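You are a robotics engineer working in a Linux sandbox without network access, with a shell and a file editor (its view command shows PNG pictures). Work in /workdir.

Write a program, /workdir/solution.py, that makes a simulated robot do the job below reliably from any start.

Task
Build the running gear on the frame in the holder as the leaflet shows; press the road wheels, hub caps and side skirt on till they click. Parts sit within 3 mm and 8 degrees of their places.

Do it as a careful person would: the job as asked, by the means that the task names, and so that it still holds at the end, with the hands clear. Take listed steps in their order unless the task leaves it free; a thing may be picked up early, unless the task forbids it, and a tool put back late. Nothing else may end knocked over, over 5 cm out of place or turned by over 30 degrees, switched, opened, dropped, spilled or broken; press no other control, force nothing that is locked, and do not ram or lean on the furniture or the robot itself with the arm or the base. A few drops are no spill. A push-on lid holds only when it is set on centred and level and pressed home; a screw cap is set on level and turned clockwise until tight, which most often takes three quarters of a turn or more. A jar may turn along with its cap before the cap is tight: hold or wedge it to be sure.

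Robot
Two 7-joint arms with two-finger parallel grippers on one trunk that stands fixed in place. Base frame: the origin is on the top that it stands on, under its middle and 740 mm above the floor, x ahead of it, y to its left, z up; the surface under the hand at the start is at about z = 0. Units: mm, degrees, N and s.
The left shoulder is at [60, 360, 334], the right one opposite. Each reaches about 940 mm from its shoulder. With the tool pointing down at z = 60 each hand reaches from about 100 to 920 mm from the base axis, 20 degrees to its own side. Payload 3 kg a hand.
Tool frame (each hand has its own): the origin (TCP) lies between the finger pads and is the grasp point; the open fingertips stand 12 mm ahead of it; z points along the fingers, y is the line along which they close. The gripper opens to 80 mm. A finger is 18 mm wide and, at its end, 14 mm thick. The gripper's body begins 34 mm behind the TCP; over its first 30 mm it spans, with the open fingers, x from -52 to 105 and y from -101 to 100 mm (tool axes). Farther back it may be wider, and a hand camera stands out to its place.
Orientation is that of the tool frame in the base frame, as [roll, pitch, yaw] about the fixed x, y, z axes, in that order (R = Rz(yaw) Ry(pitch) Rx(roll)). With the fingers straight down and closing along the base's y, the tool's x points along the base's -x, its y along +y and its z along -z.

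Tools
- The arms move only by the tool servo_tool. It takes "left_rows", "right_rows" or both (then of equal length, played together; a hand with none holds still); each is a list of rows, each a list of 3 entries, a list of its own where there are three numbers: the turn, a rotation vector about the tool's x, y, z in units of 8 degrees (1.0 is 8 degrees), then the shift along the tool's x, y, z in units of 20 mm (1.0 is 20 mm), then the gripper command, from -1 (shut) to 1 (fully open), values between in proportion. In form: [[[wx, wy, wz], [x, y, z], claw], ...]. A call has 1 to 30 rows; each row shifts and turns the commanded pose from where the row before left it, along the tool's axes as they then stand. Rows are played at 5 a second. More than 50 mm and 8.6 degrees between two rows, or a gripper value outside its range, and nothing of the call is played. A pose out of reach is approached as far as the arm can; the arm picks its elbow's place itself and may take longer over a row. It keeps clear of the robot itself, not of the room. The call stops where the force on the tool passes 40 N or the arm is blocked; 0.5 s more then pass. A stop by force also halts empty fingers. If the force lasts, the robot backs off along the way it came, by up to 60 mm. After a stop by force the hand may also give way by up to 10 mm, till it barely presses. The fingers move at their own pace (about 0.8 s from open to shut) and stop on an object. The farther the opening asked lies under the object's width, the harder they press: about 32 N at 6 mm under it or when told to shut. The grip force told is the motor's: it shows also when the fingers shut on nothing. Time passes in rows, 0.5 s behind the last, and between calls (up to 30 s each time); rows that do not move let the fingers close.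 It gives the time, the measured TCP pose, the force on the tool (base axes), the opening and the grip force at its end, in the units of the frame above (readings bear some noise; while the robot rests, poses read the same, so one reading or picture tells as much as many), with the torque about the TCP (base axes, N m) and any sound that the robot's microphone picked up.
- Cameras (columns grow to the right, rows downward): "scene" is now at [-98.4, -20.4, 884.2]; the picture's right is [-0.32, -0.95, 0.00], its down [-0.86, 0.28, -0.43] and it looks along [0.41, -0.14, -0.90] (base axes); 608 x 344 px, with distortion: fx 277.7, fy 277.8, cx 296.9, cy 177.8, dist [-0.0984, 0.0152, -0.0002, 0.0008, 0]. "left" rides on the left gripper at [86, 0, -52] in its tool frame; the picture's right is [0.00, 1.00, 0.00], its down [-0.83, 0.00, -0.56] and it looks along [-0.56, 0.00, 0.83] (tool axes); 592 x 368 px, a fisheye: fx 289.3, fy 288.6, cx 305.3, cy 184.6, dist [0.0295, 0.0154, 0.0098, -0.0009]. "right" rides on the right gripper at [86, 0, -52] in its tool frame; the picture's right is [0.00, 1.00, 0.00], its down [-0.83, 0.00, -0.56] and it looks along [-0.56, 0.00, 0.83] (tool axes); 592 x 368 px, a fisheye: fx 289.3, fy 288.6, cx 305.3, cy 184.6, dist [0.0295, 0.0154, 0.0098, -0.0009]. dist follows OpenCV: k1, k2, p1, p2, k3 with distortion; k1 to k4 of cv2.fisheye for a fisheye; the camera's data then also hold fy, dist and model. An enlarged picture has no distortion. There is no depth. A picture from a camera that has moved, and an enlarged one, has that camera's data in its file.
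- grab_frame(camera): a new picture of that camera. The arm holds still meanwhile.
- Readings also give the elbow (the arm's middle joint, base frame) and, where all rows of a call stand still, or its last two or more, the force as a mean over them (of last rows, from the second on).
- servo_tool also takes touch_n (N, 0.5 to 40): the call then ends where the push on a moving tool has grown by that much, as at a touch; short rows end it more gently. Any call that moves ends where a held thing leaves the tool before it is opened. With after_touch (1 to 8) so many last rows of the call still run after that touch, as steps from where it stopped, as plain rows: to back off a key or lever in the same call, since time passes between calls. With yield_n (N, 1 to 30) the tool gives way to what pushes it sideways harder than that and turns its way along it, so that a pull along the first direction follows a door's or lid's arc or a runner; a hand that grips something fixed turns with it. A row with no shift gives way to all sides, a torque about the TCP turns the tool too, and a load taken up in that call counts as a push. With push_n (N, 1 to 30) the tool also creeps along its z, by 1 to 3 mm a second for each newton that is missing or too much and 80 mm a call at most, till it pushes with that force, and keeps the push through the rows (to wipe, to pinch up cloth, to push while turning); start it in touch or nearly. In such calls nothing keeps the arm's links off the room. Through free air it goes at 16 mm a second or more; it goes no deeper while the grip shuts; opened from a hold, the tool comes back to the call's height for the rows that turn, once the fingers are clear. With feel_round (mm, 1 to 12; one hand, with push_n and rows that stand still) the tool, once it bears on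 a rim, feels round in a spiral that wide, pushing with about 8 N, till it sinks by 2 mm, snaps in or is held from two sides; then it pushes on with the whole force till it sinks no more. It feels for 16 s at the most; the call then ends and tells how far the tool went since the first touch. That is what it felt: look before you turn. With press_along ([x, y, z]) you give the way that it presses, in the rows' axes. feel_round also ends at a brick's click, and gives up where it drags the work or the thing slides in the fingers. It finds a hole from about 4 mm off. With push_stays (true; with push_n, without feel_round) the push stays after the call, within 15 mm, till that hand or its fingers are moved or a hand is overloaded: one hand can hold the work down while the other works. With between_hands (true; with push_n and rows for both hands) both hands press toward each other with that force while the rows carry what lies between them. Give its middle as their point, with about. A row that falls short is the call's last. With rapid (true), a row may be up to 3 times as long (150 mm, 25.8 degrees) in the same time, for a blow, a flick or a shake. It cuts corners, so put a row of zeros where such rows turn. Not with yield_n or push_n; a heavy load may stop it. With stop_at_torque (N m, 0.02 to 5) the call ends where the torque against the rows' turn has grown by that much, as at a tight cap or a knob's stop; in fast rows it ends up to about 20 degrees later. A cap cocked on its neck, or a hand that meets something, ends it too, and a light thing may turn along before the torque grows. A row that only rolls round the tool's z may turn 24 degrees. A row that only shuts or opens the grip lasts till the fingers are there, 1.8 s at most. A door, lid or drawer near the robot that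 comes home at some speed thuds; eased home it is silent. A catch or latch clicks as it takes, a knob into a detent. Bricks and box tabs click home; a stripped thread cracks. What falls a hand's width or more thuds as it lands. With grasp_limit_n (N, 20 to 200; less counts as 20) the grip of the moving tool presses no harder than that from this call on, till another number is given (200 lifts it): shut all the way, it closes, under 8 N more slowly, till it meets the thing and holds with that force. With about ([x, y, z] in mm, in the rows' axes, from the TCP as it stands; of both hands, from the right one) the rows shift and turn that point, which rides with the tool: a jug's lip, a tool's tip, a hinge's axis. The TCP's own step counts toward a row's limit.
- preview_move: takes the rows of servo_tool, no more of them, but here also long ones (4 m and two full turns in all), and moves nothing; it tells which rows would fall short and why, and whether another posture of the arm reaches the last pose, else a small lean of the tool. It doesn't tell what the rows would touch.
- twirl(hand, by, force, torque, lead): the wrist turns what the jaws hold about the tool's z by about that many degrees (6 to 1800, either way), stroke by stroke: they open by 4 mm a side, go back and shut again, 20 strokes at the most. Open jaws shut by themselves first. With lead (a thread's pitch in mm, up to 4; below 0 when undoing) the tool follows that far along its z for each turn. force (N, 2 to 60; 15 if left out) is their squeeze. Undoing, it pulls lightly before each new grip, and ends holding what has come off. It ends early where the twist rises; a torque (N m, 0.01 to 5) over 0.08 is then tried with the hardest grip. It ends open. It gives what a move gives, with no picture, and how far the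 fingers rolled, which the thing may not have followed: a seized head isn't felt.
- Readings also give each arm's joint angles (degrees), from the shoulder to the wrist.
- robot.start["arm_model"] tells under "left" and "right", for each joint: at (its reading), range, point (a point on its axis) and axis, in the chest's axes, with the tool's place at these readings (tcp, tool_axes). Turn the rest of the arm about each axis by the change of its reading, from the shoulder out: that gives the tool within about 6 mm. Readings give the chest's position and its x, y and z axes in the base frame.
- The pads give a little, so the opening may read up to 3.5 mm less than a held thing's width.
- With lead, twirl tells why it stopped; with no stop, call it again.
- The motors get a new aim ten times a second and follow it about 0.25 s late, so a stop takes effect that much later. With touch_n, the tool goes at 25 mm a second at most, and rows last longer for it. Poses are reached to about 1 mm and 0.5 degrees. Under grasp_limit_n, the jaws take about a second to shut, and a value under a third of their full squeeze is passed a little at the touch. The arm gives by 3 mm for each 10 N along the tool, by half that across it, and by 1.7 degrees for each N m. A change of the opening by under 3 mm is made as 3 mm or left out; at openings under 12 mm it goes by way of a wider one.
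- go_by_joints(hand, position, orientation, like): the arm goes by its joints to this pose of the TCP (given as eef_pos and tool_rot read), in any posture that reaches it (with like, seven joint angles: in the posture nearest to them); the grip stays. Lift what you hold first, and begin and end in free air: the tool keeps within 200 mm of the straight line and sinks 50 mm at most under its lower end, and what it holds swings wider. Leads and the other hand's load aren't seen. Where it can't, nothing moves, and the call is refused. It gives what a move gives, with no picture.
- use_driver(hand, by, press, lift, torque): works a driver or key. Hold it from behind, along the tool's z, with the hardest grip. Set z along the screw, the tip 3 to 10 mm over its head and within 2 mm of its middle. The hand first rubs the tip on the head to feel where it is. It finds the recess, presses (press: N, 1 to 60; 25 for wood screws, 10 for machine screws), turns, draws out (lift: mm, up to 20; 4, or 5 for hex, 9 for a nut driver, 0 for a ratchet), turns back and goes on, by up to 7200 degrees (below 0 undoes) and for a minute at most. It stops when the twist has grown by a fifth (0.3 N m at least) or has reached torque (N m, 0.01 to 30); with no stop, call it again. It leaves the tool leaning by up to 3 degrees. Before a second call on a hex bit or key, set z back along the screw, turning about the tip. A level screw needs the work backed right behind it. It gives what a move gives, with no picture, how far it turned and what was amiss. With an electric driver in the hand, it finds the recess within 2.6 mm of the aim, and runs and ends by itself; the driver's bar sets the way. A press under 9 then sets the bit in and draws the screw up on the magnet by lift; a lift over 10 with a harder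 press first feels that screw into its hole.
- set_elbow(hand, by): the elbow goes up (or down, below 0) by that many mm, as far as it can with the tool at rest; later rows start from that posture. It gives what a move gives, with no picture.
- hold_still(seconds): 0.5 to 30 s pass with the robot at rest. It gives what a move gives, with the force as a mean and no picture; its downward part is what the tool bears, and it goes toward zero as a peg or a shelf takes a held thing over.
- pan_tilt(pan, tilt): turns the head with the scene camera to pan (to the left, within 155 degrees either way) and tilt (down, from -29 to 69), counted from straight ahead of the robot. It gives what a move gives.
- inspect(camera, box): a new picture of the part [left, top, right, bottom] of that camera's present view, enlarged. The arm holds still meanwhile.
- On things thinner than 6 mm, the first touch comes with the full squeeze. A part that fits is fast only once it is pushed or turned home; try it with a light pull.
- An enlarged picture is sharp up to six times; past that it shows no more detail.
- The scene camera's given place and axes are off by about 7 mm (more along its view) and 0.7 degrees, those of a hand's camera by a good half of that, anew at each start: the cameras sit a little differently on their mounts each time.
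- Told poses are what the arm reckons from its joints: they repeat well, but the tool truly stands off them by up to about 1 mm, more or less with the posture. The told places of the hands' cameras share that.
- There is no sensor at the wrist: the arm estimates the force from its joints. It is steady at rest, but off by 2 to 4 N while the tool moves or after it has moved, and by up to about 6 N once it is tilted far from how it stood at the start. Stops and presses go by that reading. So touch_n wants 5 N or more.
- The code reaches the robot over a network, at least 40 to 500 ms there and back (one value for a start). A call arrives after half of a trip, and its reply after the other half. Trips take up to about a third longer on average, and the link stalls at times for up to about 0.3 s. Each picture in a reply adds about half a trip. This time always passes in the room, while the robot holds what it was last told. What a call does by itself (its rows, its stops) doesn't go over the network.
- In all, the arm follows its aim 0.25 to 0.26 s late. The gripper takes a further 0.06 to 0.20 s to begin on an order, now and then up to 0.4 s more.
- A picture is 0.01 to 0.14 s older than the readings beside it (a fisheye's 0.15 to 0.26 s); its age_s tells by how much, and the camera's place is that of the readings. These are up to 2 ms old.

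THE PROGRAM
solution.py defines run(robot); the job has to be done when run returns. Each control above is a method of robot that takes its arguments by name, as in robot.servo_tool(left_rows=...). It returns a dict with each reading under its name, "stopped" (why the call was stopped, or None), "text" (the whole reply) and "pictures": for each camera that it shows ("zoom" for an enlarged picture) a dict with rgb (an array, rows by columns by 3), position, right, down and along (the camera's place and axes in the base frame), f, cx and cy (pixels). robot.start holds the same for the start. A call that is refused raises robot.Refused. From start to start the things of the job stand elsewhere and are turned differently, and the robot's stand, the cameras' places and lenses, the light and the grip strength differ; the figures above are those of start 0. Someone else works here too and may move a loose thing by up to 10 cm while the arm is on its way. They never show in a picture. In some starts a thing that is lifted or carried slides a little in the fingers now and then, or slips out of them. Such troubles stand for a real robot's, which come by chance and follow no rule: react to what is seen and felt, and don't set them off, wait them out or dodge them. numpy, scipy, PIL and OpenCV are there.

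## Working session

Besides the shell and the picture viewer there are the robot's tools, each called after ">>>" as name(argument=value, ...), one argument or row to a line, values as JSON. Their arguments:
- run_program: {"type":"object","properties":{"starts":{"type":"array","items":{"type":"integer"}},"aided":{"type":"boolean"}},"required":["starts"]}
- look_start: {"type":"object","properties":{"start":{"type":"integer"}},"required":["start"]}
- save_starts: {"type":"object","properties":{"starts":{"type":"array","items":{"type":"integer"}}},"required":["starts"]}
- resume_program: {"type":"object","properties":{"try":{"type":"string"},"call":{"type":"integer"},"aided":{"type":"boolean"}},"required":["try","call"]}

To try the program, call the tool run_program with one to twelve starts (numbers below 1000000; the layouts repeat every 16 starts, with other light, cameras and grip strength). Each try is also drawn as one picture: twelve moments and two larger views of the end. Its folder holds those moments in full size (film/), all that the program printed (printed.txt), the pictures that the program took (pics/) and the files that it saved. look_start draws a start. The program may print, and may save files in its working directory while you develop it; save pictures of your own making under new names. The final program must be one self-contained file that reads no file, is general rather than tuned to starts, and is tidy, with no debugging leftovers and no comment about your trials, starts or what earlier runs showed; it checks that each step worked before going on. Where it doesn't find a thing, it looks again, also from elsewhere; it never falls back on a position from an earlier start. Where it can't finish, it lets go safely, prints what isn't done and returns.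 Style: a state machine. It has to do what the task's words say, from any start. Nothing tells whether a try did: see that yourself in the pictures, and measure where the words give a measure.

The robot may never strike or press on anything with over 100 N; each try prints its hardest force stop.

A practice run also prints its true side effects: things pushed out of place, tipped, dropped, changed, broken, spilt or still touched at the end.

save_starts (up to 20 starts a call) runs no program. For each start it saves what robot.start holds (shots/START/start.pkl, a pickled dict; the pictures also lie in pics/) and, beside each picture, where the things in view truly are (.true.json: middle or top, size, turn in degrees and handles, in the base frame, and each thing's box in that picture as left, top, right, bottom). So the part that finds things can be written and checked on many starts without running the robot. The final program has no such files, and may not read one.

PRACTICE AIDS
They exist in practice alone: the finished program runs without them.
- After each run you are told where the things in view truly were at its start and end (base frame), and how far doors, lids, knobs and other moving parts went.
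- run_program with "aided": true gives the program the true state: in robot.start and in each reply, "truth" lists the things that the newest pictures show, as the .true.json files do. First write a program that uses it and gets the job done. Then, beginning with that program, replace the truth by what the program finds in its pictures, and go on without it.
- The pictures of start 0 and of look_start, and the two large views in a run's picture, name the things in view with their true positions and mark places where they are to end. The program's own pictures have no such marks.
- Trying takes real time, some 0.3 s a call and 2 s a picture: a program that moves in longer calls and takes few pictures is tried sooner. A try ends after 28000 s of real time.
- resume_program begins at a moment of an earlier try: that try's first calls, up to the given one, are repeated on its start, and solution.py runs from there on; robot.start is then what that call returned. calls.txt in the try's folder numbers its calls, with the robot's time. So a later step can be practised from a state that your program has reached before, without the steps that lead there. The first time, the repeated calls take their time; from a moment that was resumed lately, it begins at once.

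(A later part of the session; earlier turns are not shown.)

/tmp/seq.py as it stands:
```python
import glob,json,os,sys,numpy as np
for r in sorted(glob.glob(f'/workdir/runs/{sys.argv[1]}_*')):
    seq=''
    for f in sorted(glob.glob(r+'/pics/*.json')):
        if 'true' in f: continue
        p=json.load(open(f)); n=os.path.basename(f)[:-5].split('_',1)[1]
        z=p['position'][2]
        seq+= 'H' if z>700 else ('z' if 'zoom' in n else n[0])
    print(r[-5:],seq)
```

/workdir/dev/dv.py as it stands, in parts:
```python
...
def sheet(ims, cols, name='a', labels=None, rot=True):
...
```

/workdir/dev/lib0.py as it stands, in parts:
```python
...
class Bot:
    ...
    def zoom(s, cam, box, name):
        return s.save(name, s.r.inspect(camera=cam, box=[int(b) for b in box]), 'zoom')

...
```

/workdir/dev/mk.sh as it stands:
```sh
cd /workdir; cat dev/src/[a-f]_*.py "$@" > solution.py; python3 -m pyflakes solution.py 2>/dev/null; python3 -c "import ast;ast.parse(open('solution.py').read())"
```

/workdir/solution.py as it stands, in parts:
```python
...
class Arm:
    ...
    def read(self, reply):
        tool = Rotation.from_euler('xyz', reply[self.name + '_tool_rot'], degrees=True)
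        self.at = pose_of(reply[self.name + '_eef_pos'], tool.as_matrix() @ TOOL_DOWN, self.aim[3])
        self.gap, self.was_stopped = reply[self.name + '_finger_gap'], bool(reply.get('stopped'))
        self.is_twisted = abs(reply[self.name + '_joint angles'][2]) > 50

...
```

```bash
cd /workdir; cmp solution.py runs/059_start14406/solution.py && cmp solution.py dev/solution_v9.py && echo "solution.py is the tested file"; python3 /tmp/seq.py 059; cat runs/059_start14406/printed.txt; ls runs/059_start14406/pics | grep png | tr '\n' ' '; grep -v -E "^[0-9]+ [0-9.]+ s [a-z_]+$" runs/059_start14406/calls.txt | head; python3 - <<'E'
exec(open('/workdir/dev/dv.py').read())
rs=sorted(glob.glob('/workdir/runs/059_*'))
ims=[cv2.resize(np.array(Image.open(sorted(glob.glob(r+'/pics/*zoom.png'))[-1]).convert('RGB')),(400,190),interpolation=cv2.INTER_AREA) for r in rs]
sheet(ims,3,labels=[r[-5:] for r in rs],rot=False)
E
```

```text
solution.py is the tested file
14400 lrHHHlllrrrHHHlzllzlrzrrzrrzrrrzrHHHrzrlzlrzrrzrllHHHHrrrHH
14401 lrHHHlllrrrHHHlzllzlrzrrzrrzrrzrHHHrzrlzllzlrzrllHHHHrrllHH
14402 lrHHHlllrrrHHHlzllzlrzrrzrrzrrzrHHHrzrlzlrzrrzrllHHHHrrHH
14403 lrHHHlllrrrHHHlzllzlllzlrzrrzrlzlHHHrzrlzllzlrrzrrrHHHHllHH
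14404 lrHHHlllrrrHHHlzlrzrrzrrzrrzrrzrHHHrzrrzrrzrrzrllHHHHlllHH
14405 lrHHHlllrrrHHHrzrlzllzlrzrlrzrHHHrzrHHHrzrlzllzllzlllHHHHrrrHH
14406 lrHHHlllrrrHHHlzllzllzlrzrlzllzlHHHrzrlzllzllzllHHHrrrrHHHHrrHHHrrrllllHH
14408 lrHHHlllrrrHHHlHHHzzzlrzrrzrlzllzlrzrHHHlzllzlrzrlzlllHHHHrrHH
14409 lrHHHlllrrrHHHrzrlzllzlrzrrzrlzlHHHrzrlzlrzrrrzrrrHHHHllrrHH
14410 lrHHHlllrrrHHHrzrlzllzllzlrzrllzlHHHlzllzllzllzlrrHHHHrllHH
14411 lrHHHlllrrrHHHlzllzlrzrrzrrzrrzrHHHrzrlzlrzrrzrrHHHrrrrHHHHrrrHH
14412 lrHHHlllrrrHHHlzllzlrzrrzrlzlrzrHHHrzrlzlllzllzlrrHHHHrrrHH
The running gear is complete.
000_left.png 000_right.png 000_scene.png 007_scene.png 008_zoom.png 011_left.png 016_left.png 019_left.png 025_right.png 030_right.png 033_right.png 037_zoom.png 038_zoom.png 039_zoom.png 043_left.png 052_zoom.png 068_left.png 071_left.png 080_zoom.png 097_left.png 101_left.png 109_zoom.png 119_left.png 124_right.png 133_zoom.png 149_right.png 154_left.png 162_zoom.png 177_left.png 180_left.png 188_zoom.png 203_left.png 206_zoom.png 207_zoom.png 208_zoom.png 212_right.png 219_zoom.png 229_right.png 234_left.png 245_zoom.png 259_left.png 262_left.png 271_zoom.png 285_left.png 288_left.png 299_zoom.png 313_left.png 316_left.png 330_zoom.png 331_zoom.png 332_zoom.png 334_right.png 336_right.png 338_right.png 350_right.png 367_zoom.png 368_zoom.png 369_zoom.png 370_zoom.png 373_right.png 390_right.png 402_zoom.png 403_zoom.png 404_zoom.png 406_right.png 408_right.png 410_right.png 426_left.png 429_left.png 441_left.png 449_left.png 467_zoom.png 468_zoom.png 
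```

View /workdir/pics/a.png

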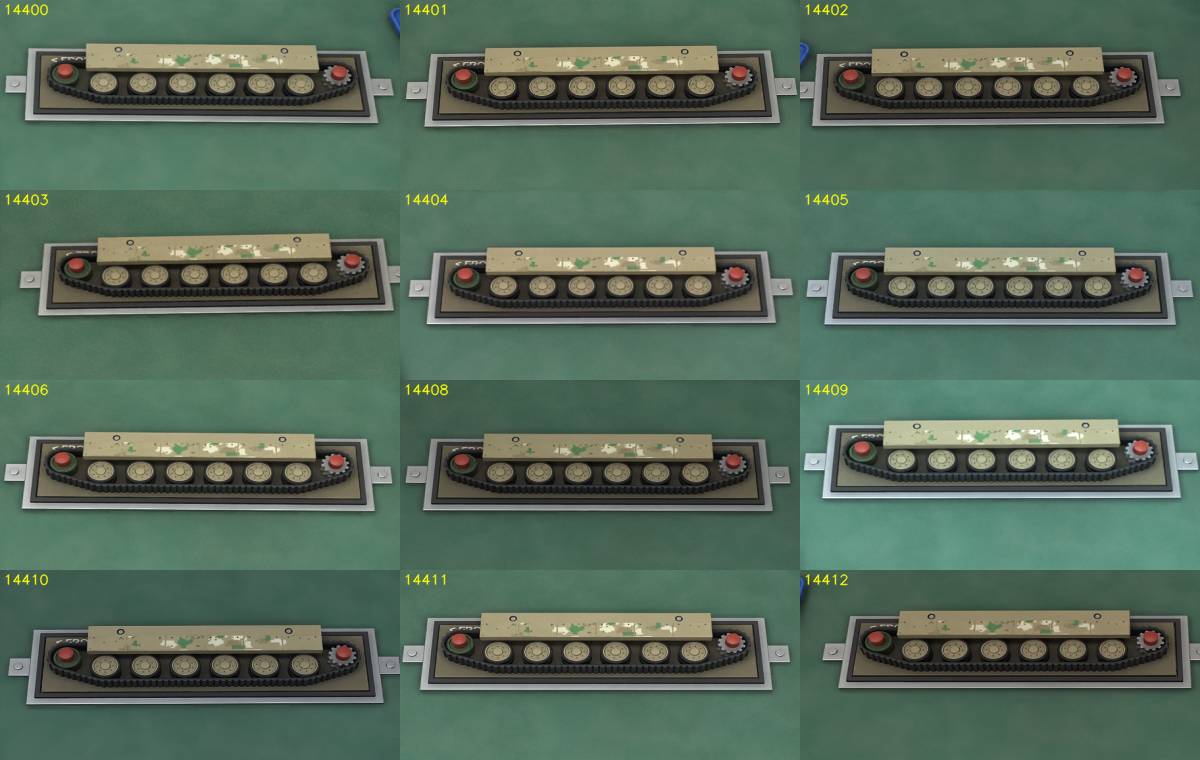

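```bash
cd /workdir && python3 - <<'E'
exec(open('/workdir/dev/dv.py').read())
def pics(s): return sorted(glob.glob(f'/workdir/runs/059_start{s}/pics/*.png'))
sel=[]
P={os.path.basename(f)[:3]:f for f in pics(14406)}
sel+=[P[k] for k in ('316','331','373','390','403','408','426','441')]
p=pics(14408); sel+=[p[i] for i in (11,14,15,19)]
p=pics(14411); sel+=[p[i] for i in (12,47,48,50)]
p=pics(14405); sel+=[p[i] for i in (12,25,26,31)]
ims=[cv2.resize(np.array(Image.open(f).convert('RGB')),(400,250),interpolation=cv2.INTER_AREA) for f in sel]
sheet(ims,4,labels=[f.split('/')[3][-5:]+' '+os.path.basename(f)[:-4] for f in sel],rot=False)
E
sed -n '278,300p;330,365p' runs/059_start14406/calls.txt | tr '\n' ';'
```

```text
278 469.9 s servo_tool;279 470.1 s grab_frame;280 470.4 s preview_move;281 477.1 s servo_tool;282 477.2 s grab_frame;283 478.8 s preview_move;284 480.3 s servo_tool;285 481.5 s servo_tool;286 482.5 s servo_tool;287 483.5 s servo_tool;288 485.6 s servo_tool;289 487.3 s servo_tool;290 488.9 s servo_tool;291 490.3 s servo_tool;292 491.7 s servo_tool;293 494.9 s servo_tool;294 499.3 s go_by_joints;295 499.5 s inspect;296 499.7 s inspect;297 499.9 s inspect;298 506.8 s servo_tool;299 506.9 s grab_frame;300 510.4 s servo_tool;330 577.3 s inspect;331 577.6 s inspect;332 577.8 s inspect;333 578.0 s inspect;334 578.9 s preview_move;335 583.4 s servo_tool;336 583.5 s grab_frame;337 585.2 s preview_move;338 586.6 s servo_tool;339 587.9 s servo_tool;340 588.9 s servo_tool;341 590.0 s servo_tool;342 591.0 s servo_tool;343 592.1 s servo_tool;344 593.1 s servo_tool;345 594.6 s servo_tool;346 595.9 s servo_tool;347 598.8 s servo_tool;348 599.6 s servo_tool;349 600.6 s servo_tool;350 600.9 s preview_move;351 605.3 s servo_tool;352 605.4 s grab_frame;353 606.4 s preview_move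;354 607.8 s servo_tool;355 609.1 s servo_tool;356 610.5 s servo_tool;357 611.5 s servo_tool;358 612.7 s servo_tool;359 614.1 s servo_tool;360 615.6 s servo_tool;361 617.6 s servo_tool;362 620.3 s go_by_joints;363 620.4 s inspect;364 620.6 s inspect;365 620.8 s inspect;
```

View /workdir/pics/a.png

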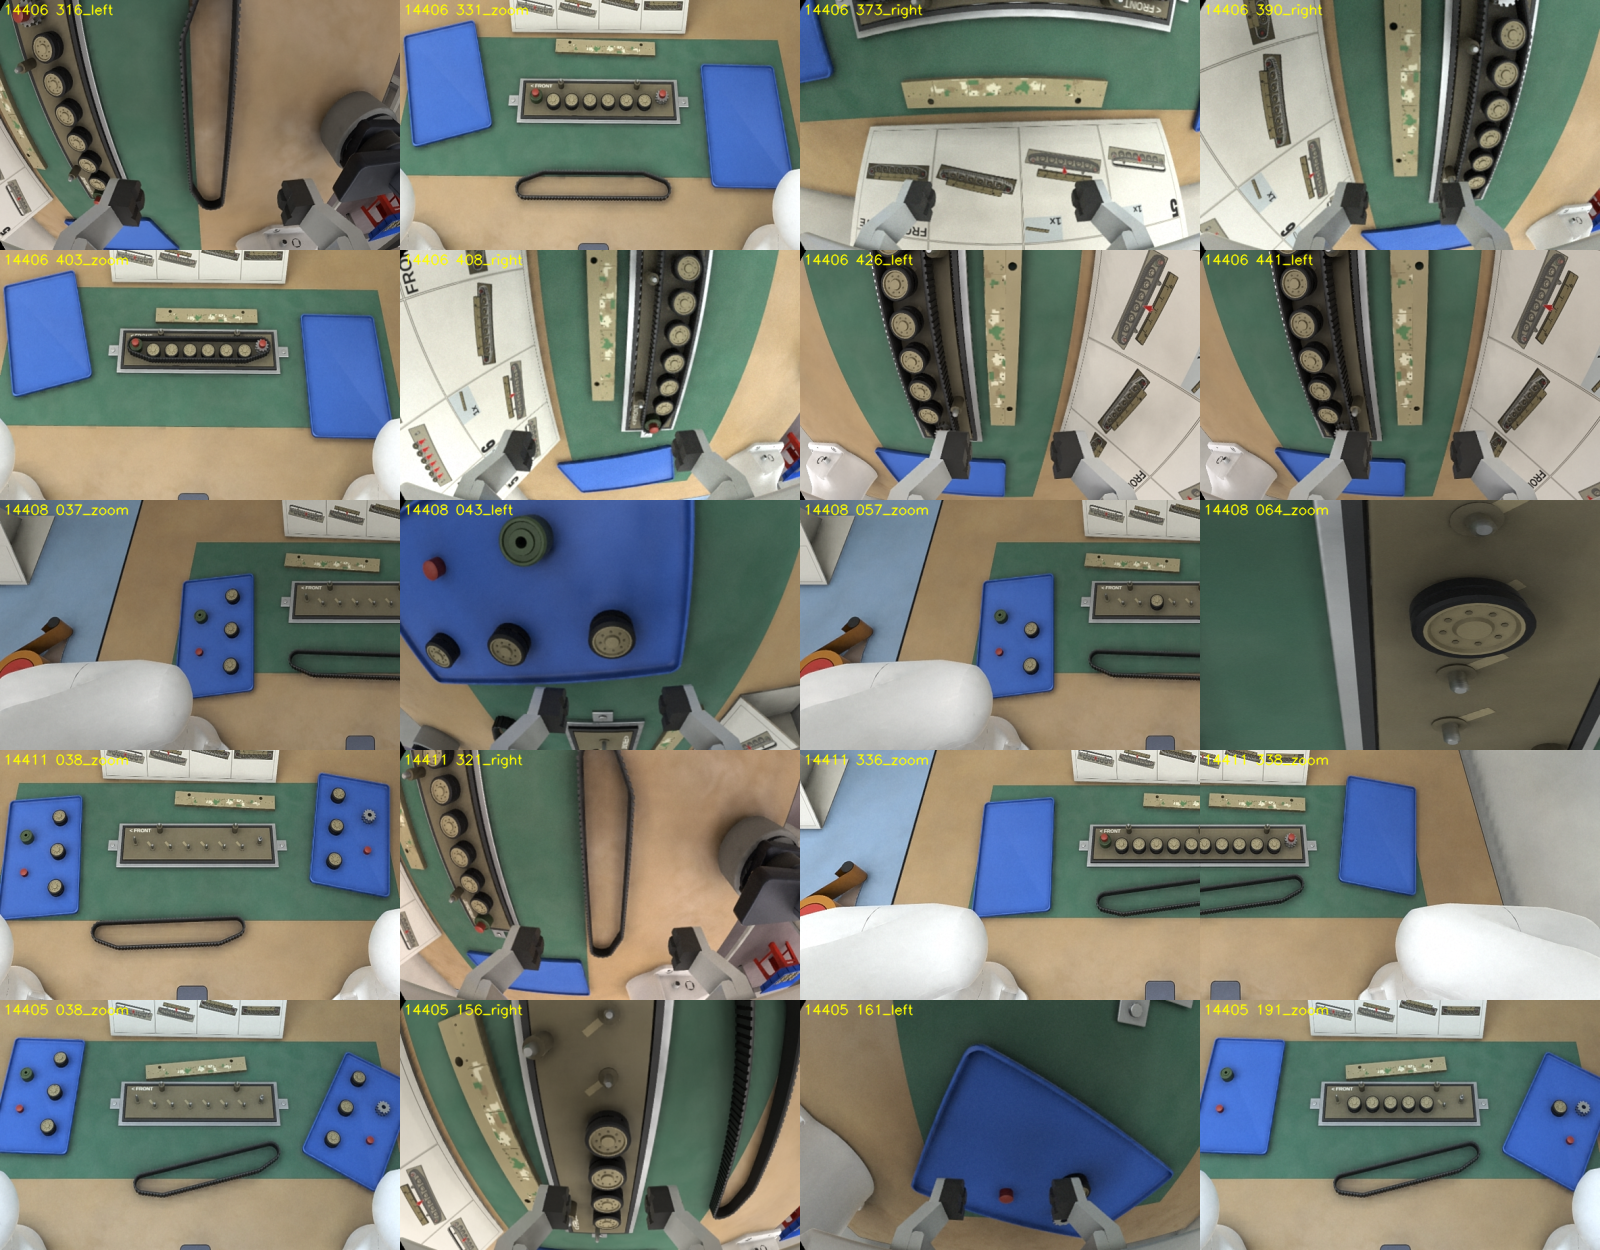

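```bash
cd /workdir && sh dev/mk.sh dev/dbg.py
```

```text
(no output)
```

>>> run_program(
  starts=[14406],
  aided=true,
)

```text
start 14406: the program ran to its end; ended at 552 s after 344 calls; force stops 0; side effects: none; picture: runs/060_start14406/film.png
truly, at the start (base frame, mm): smooth idler middle [454.0, 385.0, 14.0], turned -74.0 degrees; toothed sprocket middle [371.0, -367.0, 14.0], turned -91.0 degrees; moulded track middle [202.0, 4.0, 10.0], turned 90.0 degrees; big road wheel middle [359.0, 283.0, 14.0], turned -74.0 degrees; big road wheel middle [436.0, 305.0, 14.0], turned -74.0 degrees; big road wheel middle [513.0, 326.0, 14.0], turned -74.0 degrees; big road wheel middle [253.0, -293.0, 14.0], turned -91.0 degrees; big road wheel middle [333.0, -294.0, 14.0], turned -91.0 degrees; big road wheel middle [413.0, -296.0, 14.0], turned -91.0 degrees; hub cap middle [377.0, 363.0, 11.0], turned -74.0 degrees; hub cap middle [291.0, -366.0, 11.0], turned -91.0 degrees; side skirt middle [510.0, -26.0, 6.0], turned -92.0 degrees; leaflet middle [648.0, -10.0, 133.0], turned -90.0 degrees; track side frame middle [380.0, -10.0, 25.0], turned -90.0 degrees; blue kitting tray middle [426.0, 339.0, 7.0], turned -74.0 degrees
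truly, at the end (base frame, mm): smooth idler middle [381.0, 128.0, 23.0], turned -74.0 degrees; toothed sprocket middle [382.0, -149.0, 23.0], turned -170.0 degrees; moulded track middle [375.0, -10.0, 23.0], turned -90.0 degrees; big road wheel middle [369.0, 10.0, 23.0], turned -75.0 degrees; big road wheel middle [369.0, 50.0, 23.0], turned -75.0 degrees; big road wheel middle [369.0, 90.0, 23.0], turned -58.0 degrees; big road wheel middle [369.0, -110.0, 23.0], turned -77.0 degrees; big road wheel middle [369.0, -70.0, 23.0], turned -121.0 degrees; big road wheel middle [369.0, -30.0, 23.0], turned -91.0 degrees; hub cap middle [381.0, 129.0, 37.0], turned -74.0 degrees; hub cap middle [381.0, -149.0, 37.0], turned -107.0 degrees; side skirt middle [400.0, -10.0, 38.0], turned -90.0 degrees; blue kitting tray middle [426.0, 339.0, 7.0], turned -74.0 degrees
The running gear is complete.
```

```bash
cd /workdir && cp dev/solution_v9.py solution.py && cmp solution.py runs/059_start14406/solution.py && echo "restored the tested file"; L=$(ls -d runs/060_*)/log.txt; grep -n -i -E "40 N|passed|left the|RECOVER|slip" $L | cut -c1-330; echo; grep -v "^      fit" $L | awk '/-> APPROACH track/{p=1} p' | cut -c1-190 | head -70
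```

```text
restored the tested file

 452.2 #276-277 choose -> APPROACH track SEAT left part [201.2   4.2   2.  179.5] start [ 200.8  -51.8   16.5 -270.5    0.     0. ] open 69 room 30.0 end [373.3  46.2  28.5 -90.    0.    0. 
 459.3 #277-279 approach -> CHOOSE trac[201.5   5.4   2.  179.5]
 459.3 #279-280 choose -> GRASP track SEAT left part [201.5   5.4   2.  179.5] start [ 201.   -50.5   16.5 -270.5    0.     0. ] open 69 room 30.0 end [373.3  46.2  28.5 -90.    0.    0. ] t
      #282 {'touch_n': 7.0} pos [200.6 -50.2  35.1] F [0.2 1.1 1.1] gap 68.7 heard None stop None
      #283 {'touch_n': 7.0} pos [201.3 -50.6  16.6] F [1.2 0.  0.3] gap 68.7 heard None stop None
 467.3 #280-284 grasp -> CARRY at [ 201.2  -50.6   16.5 -270.4    0.    -0.1] gap 52.8 tw 0 part-seat [-171.7   15.7  -12. ]
 475.2 #284-286 carry -> ALIGN at [253.3  46.6  81.5 -90.3  -0.1  -0.1] gap 52.8 tw 0 part-seat [-120.4    0.9   53.1]
 484.5 #286-294 align -> INSERT at [373.9  44.8  56.9 -89.9   0.2  -0.1] gap 52.8 tw 0 part-seat [ 0.4 -0.4 29.5]
      #295 {'touch_n': 9} pos [373.9  45.   29.8] F [0.8 0.5 1.3] gap 52.8 heard None stop stopped in row 16 (left hand): the force on the tool changed by as much as was asked; the commanded
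 488.4 #294-295 insert -> PRESS at [373.9  45.   29.8 -90.    0.1   0. ] gap 52.8 tw 0 part-seat [ 0.3 -0.2  2.5]
      #296 {'push_n': 8} pos [374.2  44.7  29.5] F [-1.2 -1.   7.6] gap 52.8 heard None stop None
 491.5 #295-297 press -> RELEASE at [374.1  45.1  29.6 -90.1   0.    0.3] gap 52.8 tw 0 part-seat [ 0.5 -0.2  2.4]
 495.0 #297-300 release -> CHECK at [374.1  45.3  84.4 -90.1   0.1   0.1] gap 60.9 tw 0
 499.2 #300-306 check -> CHOOSE at [399.9 380.1 450.1 -90.   -0.3   0.1] gap 60.9 tw 0
 499.2 #306-307 choose -> APPROACH side skirt DRAG right part [509.5 -25.6   2.   -1.6] start [509.5 -25.6  23.   -1.6   0.    0. ] open 80 room 12.8 end [471.5 -25.6  23.   -0.    0.    0. 
 505.2 #307-309 approach -> CHOOSE side[509.1 -25.3   2.   -1.6]
 505.2 #309-310 choose -> DRAG side skirt DRAG right part [509.1 -25.3   2.   -1.6] start [509.1 -25.3  23.   -1.6   0.    0. ] open 80 room 12.8 end [471.1 -25.3  23.   -0.    0.    0. ] ti
      #312 {'touch_n': 7.0} pos [509.3 -24.6  28.9] F [ 0.9 -0.1  0.7] gap 80.0 heard None stop None
      #315 {'touch_n': 7.0} pos [510.4 -25.9  22.7] F [0.4 0.2 0.3] gap 80.0 heard None stop stopped in row 4 (right hand): the force on the tool changed by as much as was asked; the command
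      #316 {'touch_n': 7.0} pos [509.4 -25.4  22.8] F [ 0.2 -0.4  0.4] gap 80.0 heard None stop stopped in row 2 (right hand): the force on the tool changed by as much as was asked; the comm
      #317 {'push_n': 8} pos [470.3 -24.8  22.7] F [2.3 0.8 7.5] gap 80.0 heard None stop None
 518.8 #310-319 drag -> CHOOSE at [468.6 -26.2  74.4  -0.1  -0.2  -0. ] gap 80.0 tw 0
 518.8 #319-320 choose -> APPROACH side skirt SEAT right part [471.1 -25.3   2.   -0. ] start [471.1 -40.3  15.5  90.    0.    0. ] open 40 room 7.5 end [399.3 -24.8  46.5  90.    0.    0. ]
 523.4 #320-322 approach -> CHOOSE side[469.5 -24.3   2.    0.1]
 523.4 #322-323 choose -> GRASP side skirt SEAT right part [469.5 -24.3   2.    0.1] start [469.6 -39.3  15.5  90.1   0.    0. ] open 40 room 6.0 end [399.3 -24.8  46.5  90.    0.    0. ] ti
      #325 {'touch_n': 7.0} pos [469.8 -38.5  27.3] F [-0.3  0.1  0.5] gap 40.0 heard None stop None
      #327 {'touch_n': 7.0} pos [469.9 -39.5  15.1] F [ 0.1 -0.1  0.7] gap 40.0 heard None stop None
 530.1 #323-328 grasp -> CARRY at [469.9 -39.5  15.1  89.9  -0.1   0. ] gap 33.3 tw 0 part-seat [ 70.7 -15.1 -31. ]
 532.6 #328-329 carry -> ALIGN at [399.8 -24.   82.3  89.9   0.    0. ] gap 33.3 tw 0 part-seat [ 0.6  0.4 36.2]
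 536.5 #329-333 align -> INSERT at [400.4 -24.2  57.2  89.9   0.   -0.1] gap 33.3 tw 0 part-seat [ 0.1  0.1 10.5]
      #334 {'touch_n': 9} pos [400.4 -24.4  47.9] F [-0.2 -0.4  0.8] gap 33.3 heard None stop stopped in row 6 (right hand): the force on the tool changed by as much as was asked; the comman
 538.7 #333-334 insert -> PRESS at [400.4 -24.4  47.9  89.9   0.    0. ] gap 33.3 tw 0 part-seat [ 0.1 -0.1  1.2]
      #335 {'push_n': 25} pos [400.4 -24.6  46.6] F [-6.3 -8.4 25.9] gap 33.3 heard snap stop None
      #336 {'push_n': 6} pos [400.4 -24.6  46.6] F [-1.6 -2.   7.1] gap 33.3 heard None stop None
 543.2 #334-337 press -> RELEASE at [400.3 -24.6  46.6  89.9  -0.1   0. ] gap 33.3 tw 0 part-seat [-0.  -0.2 -0.1]
 546.6 #337-340 release -> CHECK at [400.3 -24.6  85.1  90.   -0.1  -0. ] gap 42.3 tw 0
 551.3 #340-343 check -> CHOOSE at [ 399.4 -380.2  450.2   90.     0.    -0.1] gap 42.3 tw 0
 551.3 #343-343 choose -> INSPECT  SEAT right part [469.5 -24.3   2.    0.1] start [469.6 -39.3  15.5  90.1   0.    0. ] open 40 room 6.0 end [399.3 -24.8  46.5  90.    0.    0. ] tilt 0>0
 551.3 #343-344 inspect -> WITHDRAW at [ 399.4 -380.2  450.2   90.     0.    -0.1] gap 42.3 tw 0
 551.3 #344-344 withdraw -> END at [ 399.4 -380.2  450.2   90.     0.    -0.1] gap 42.3 tw 0
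```

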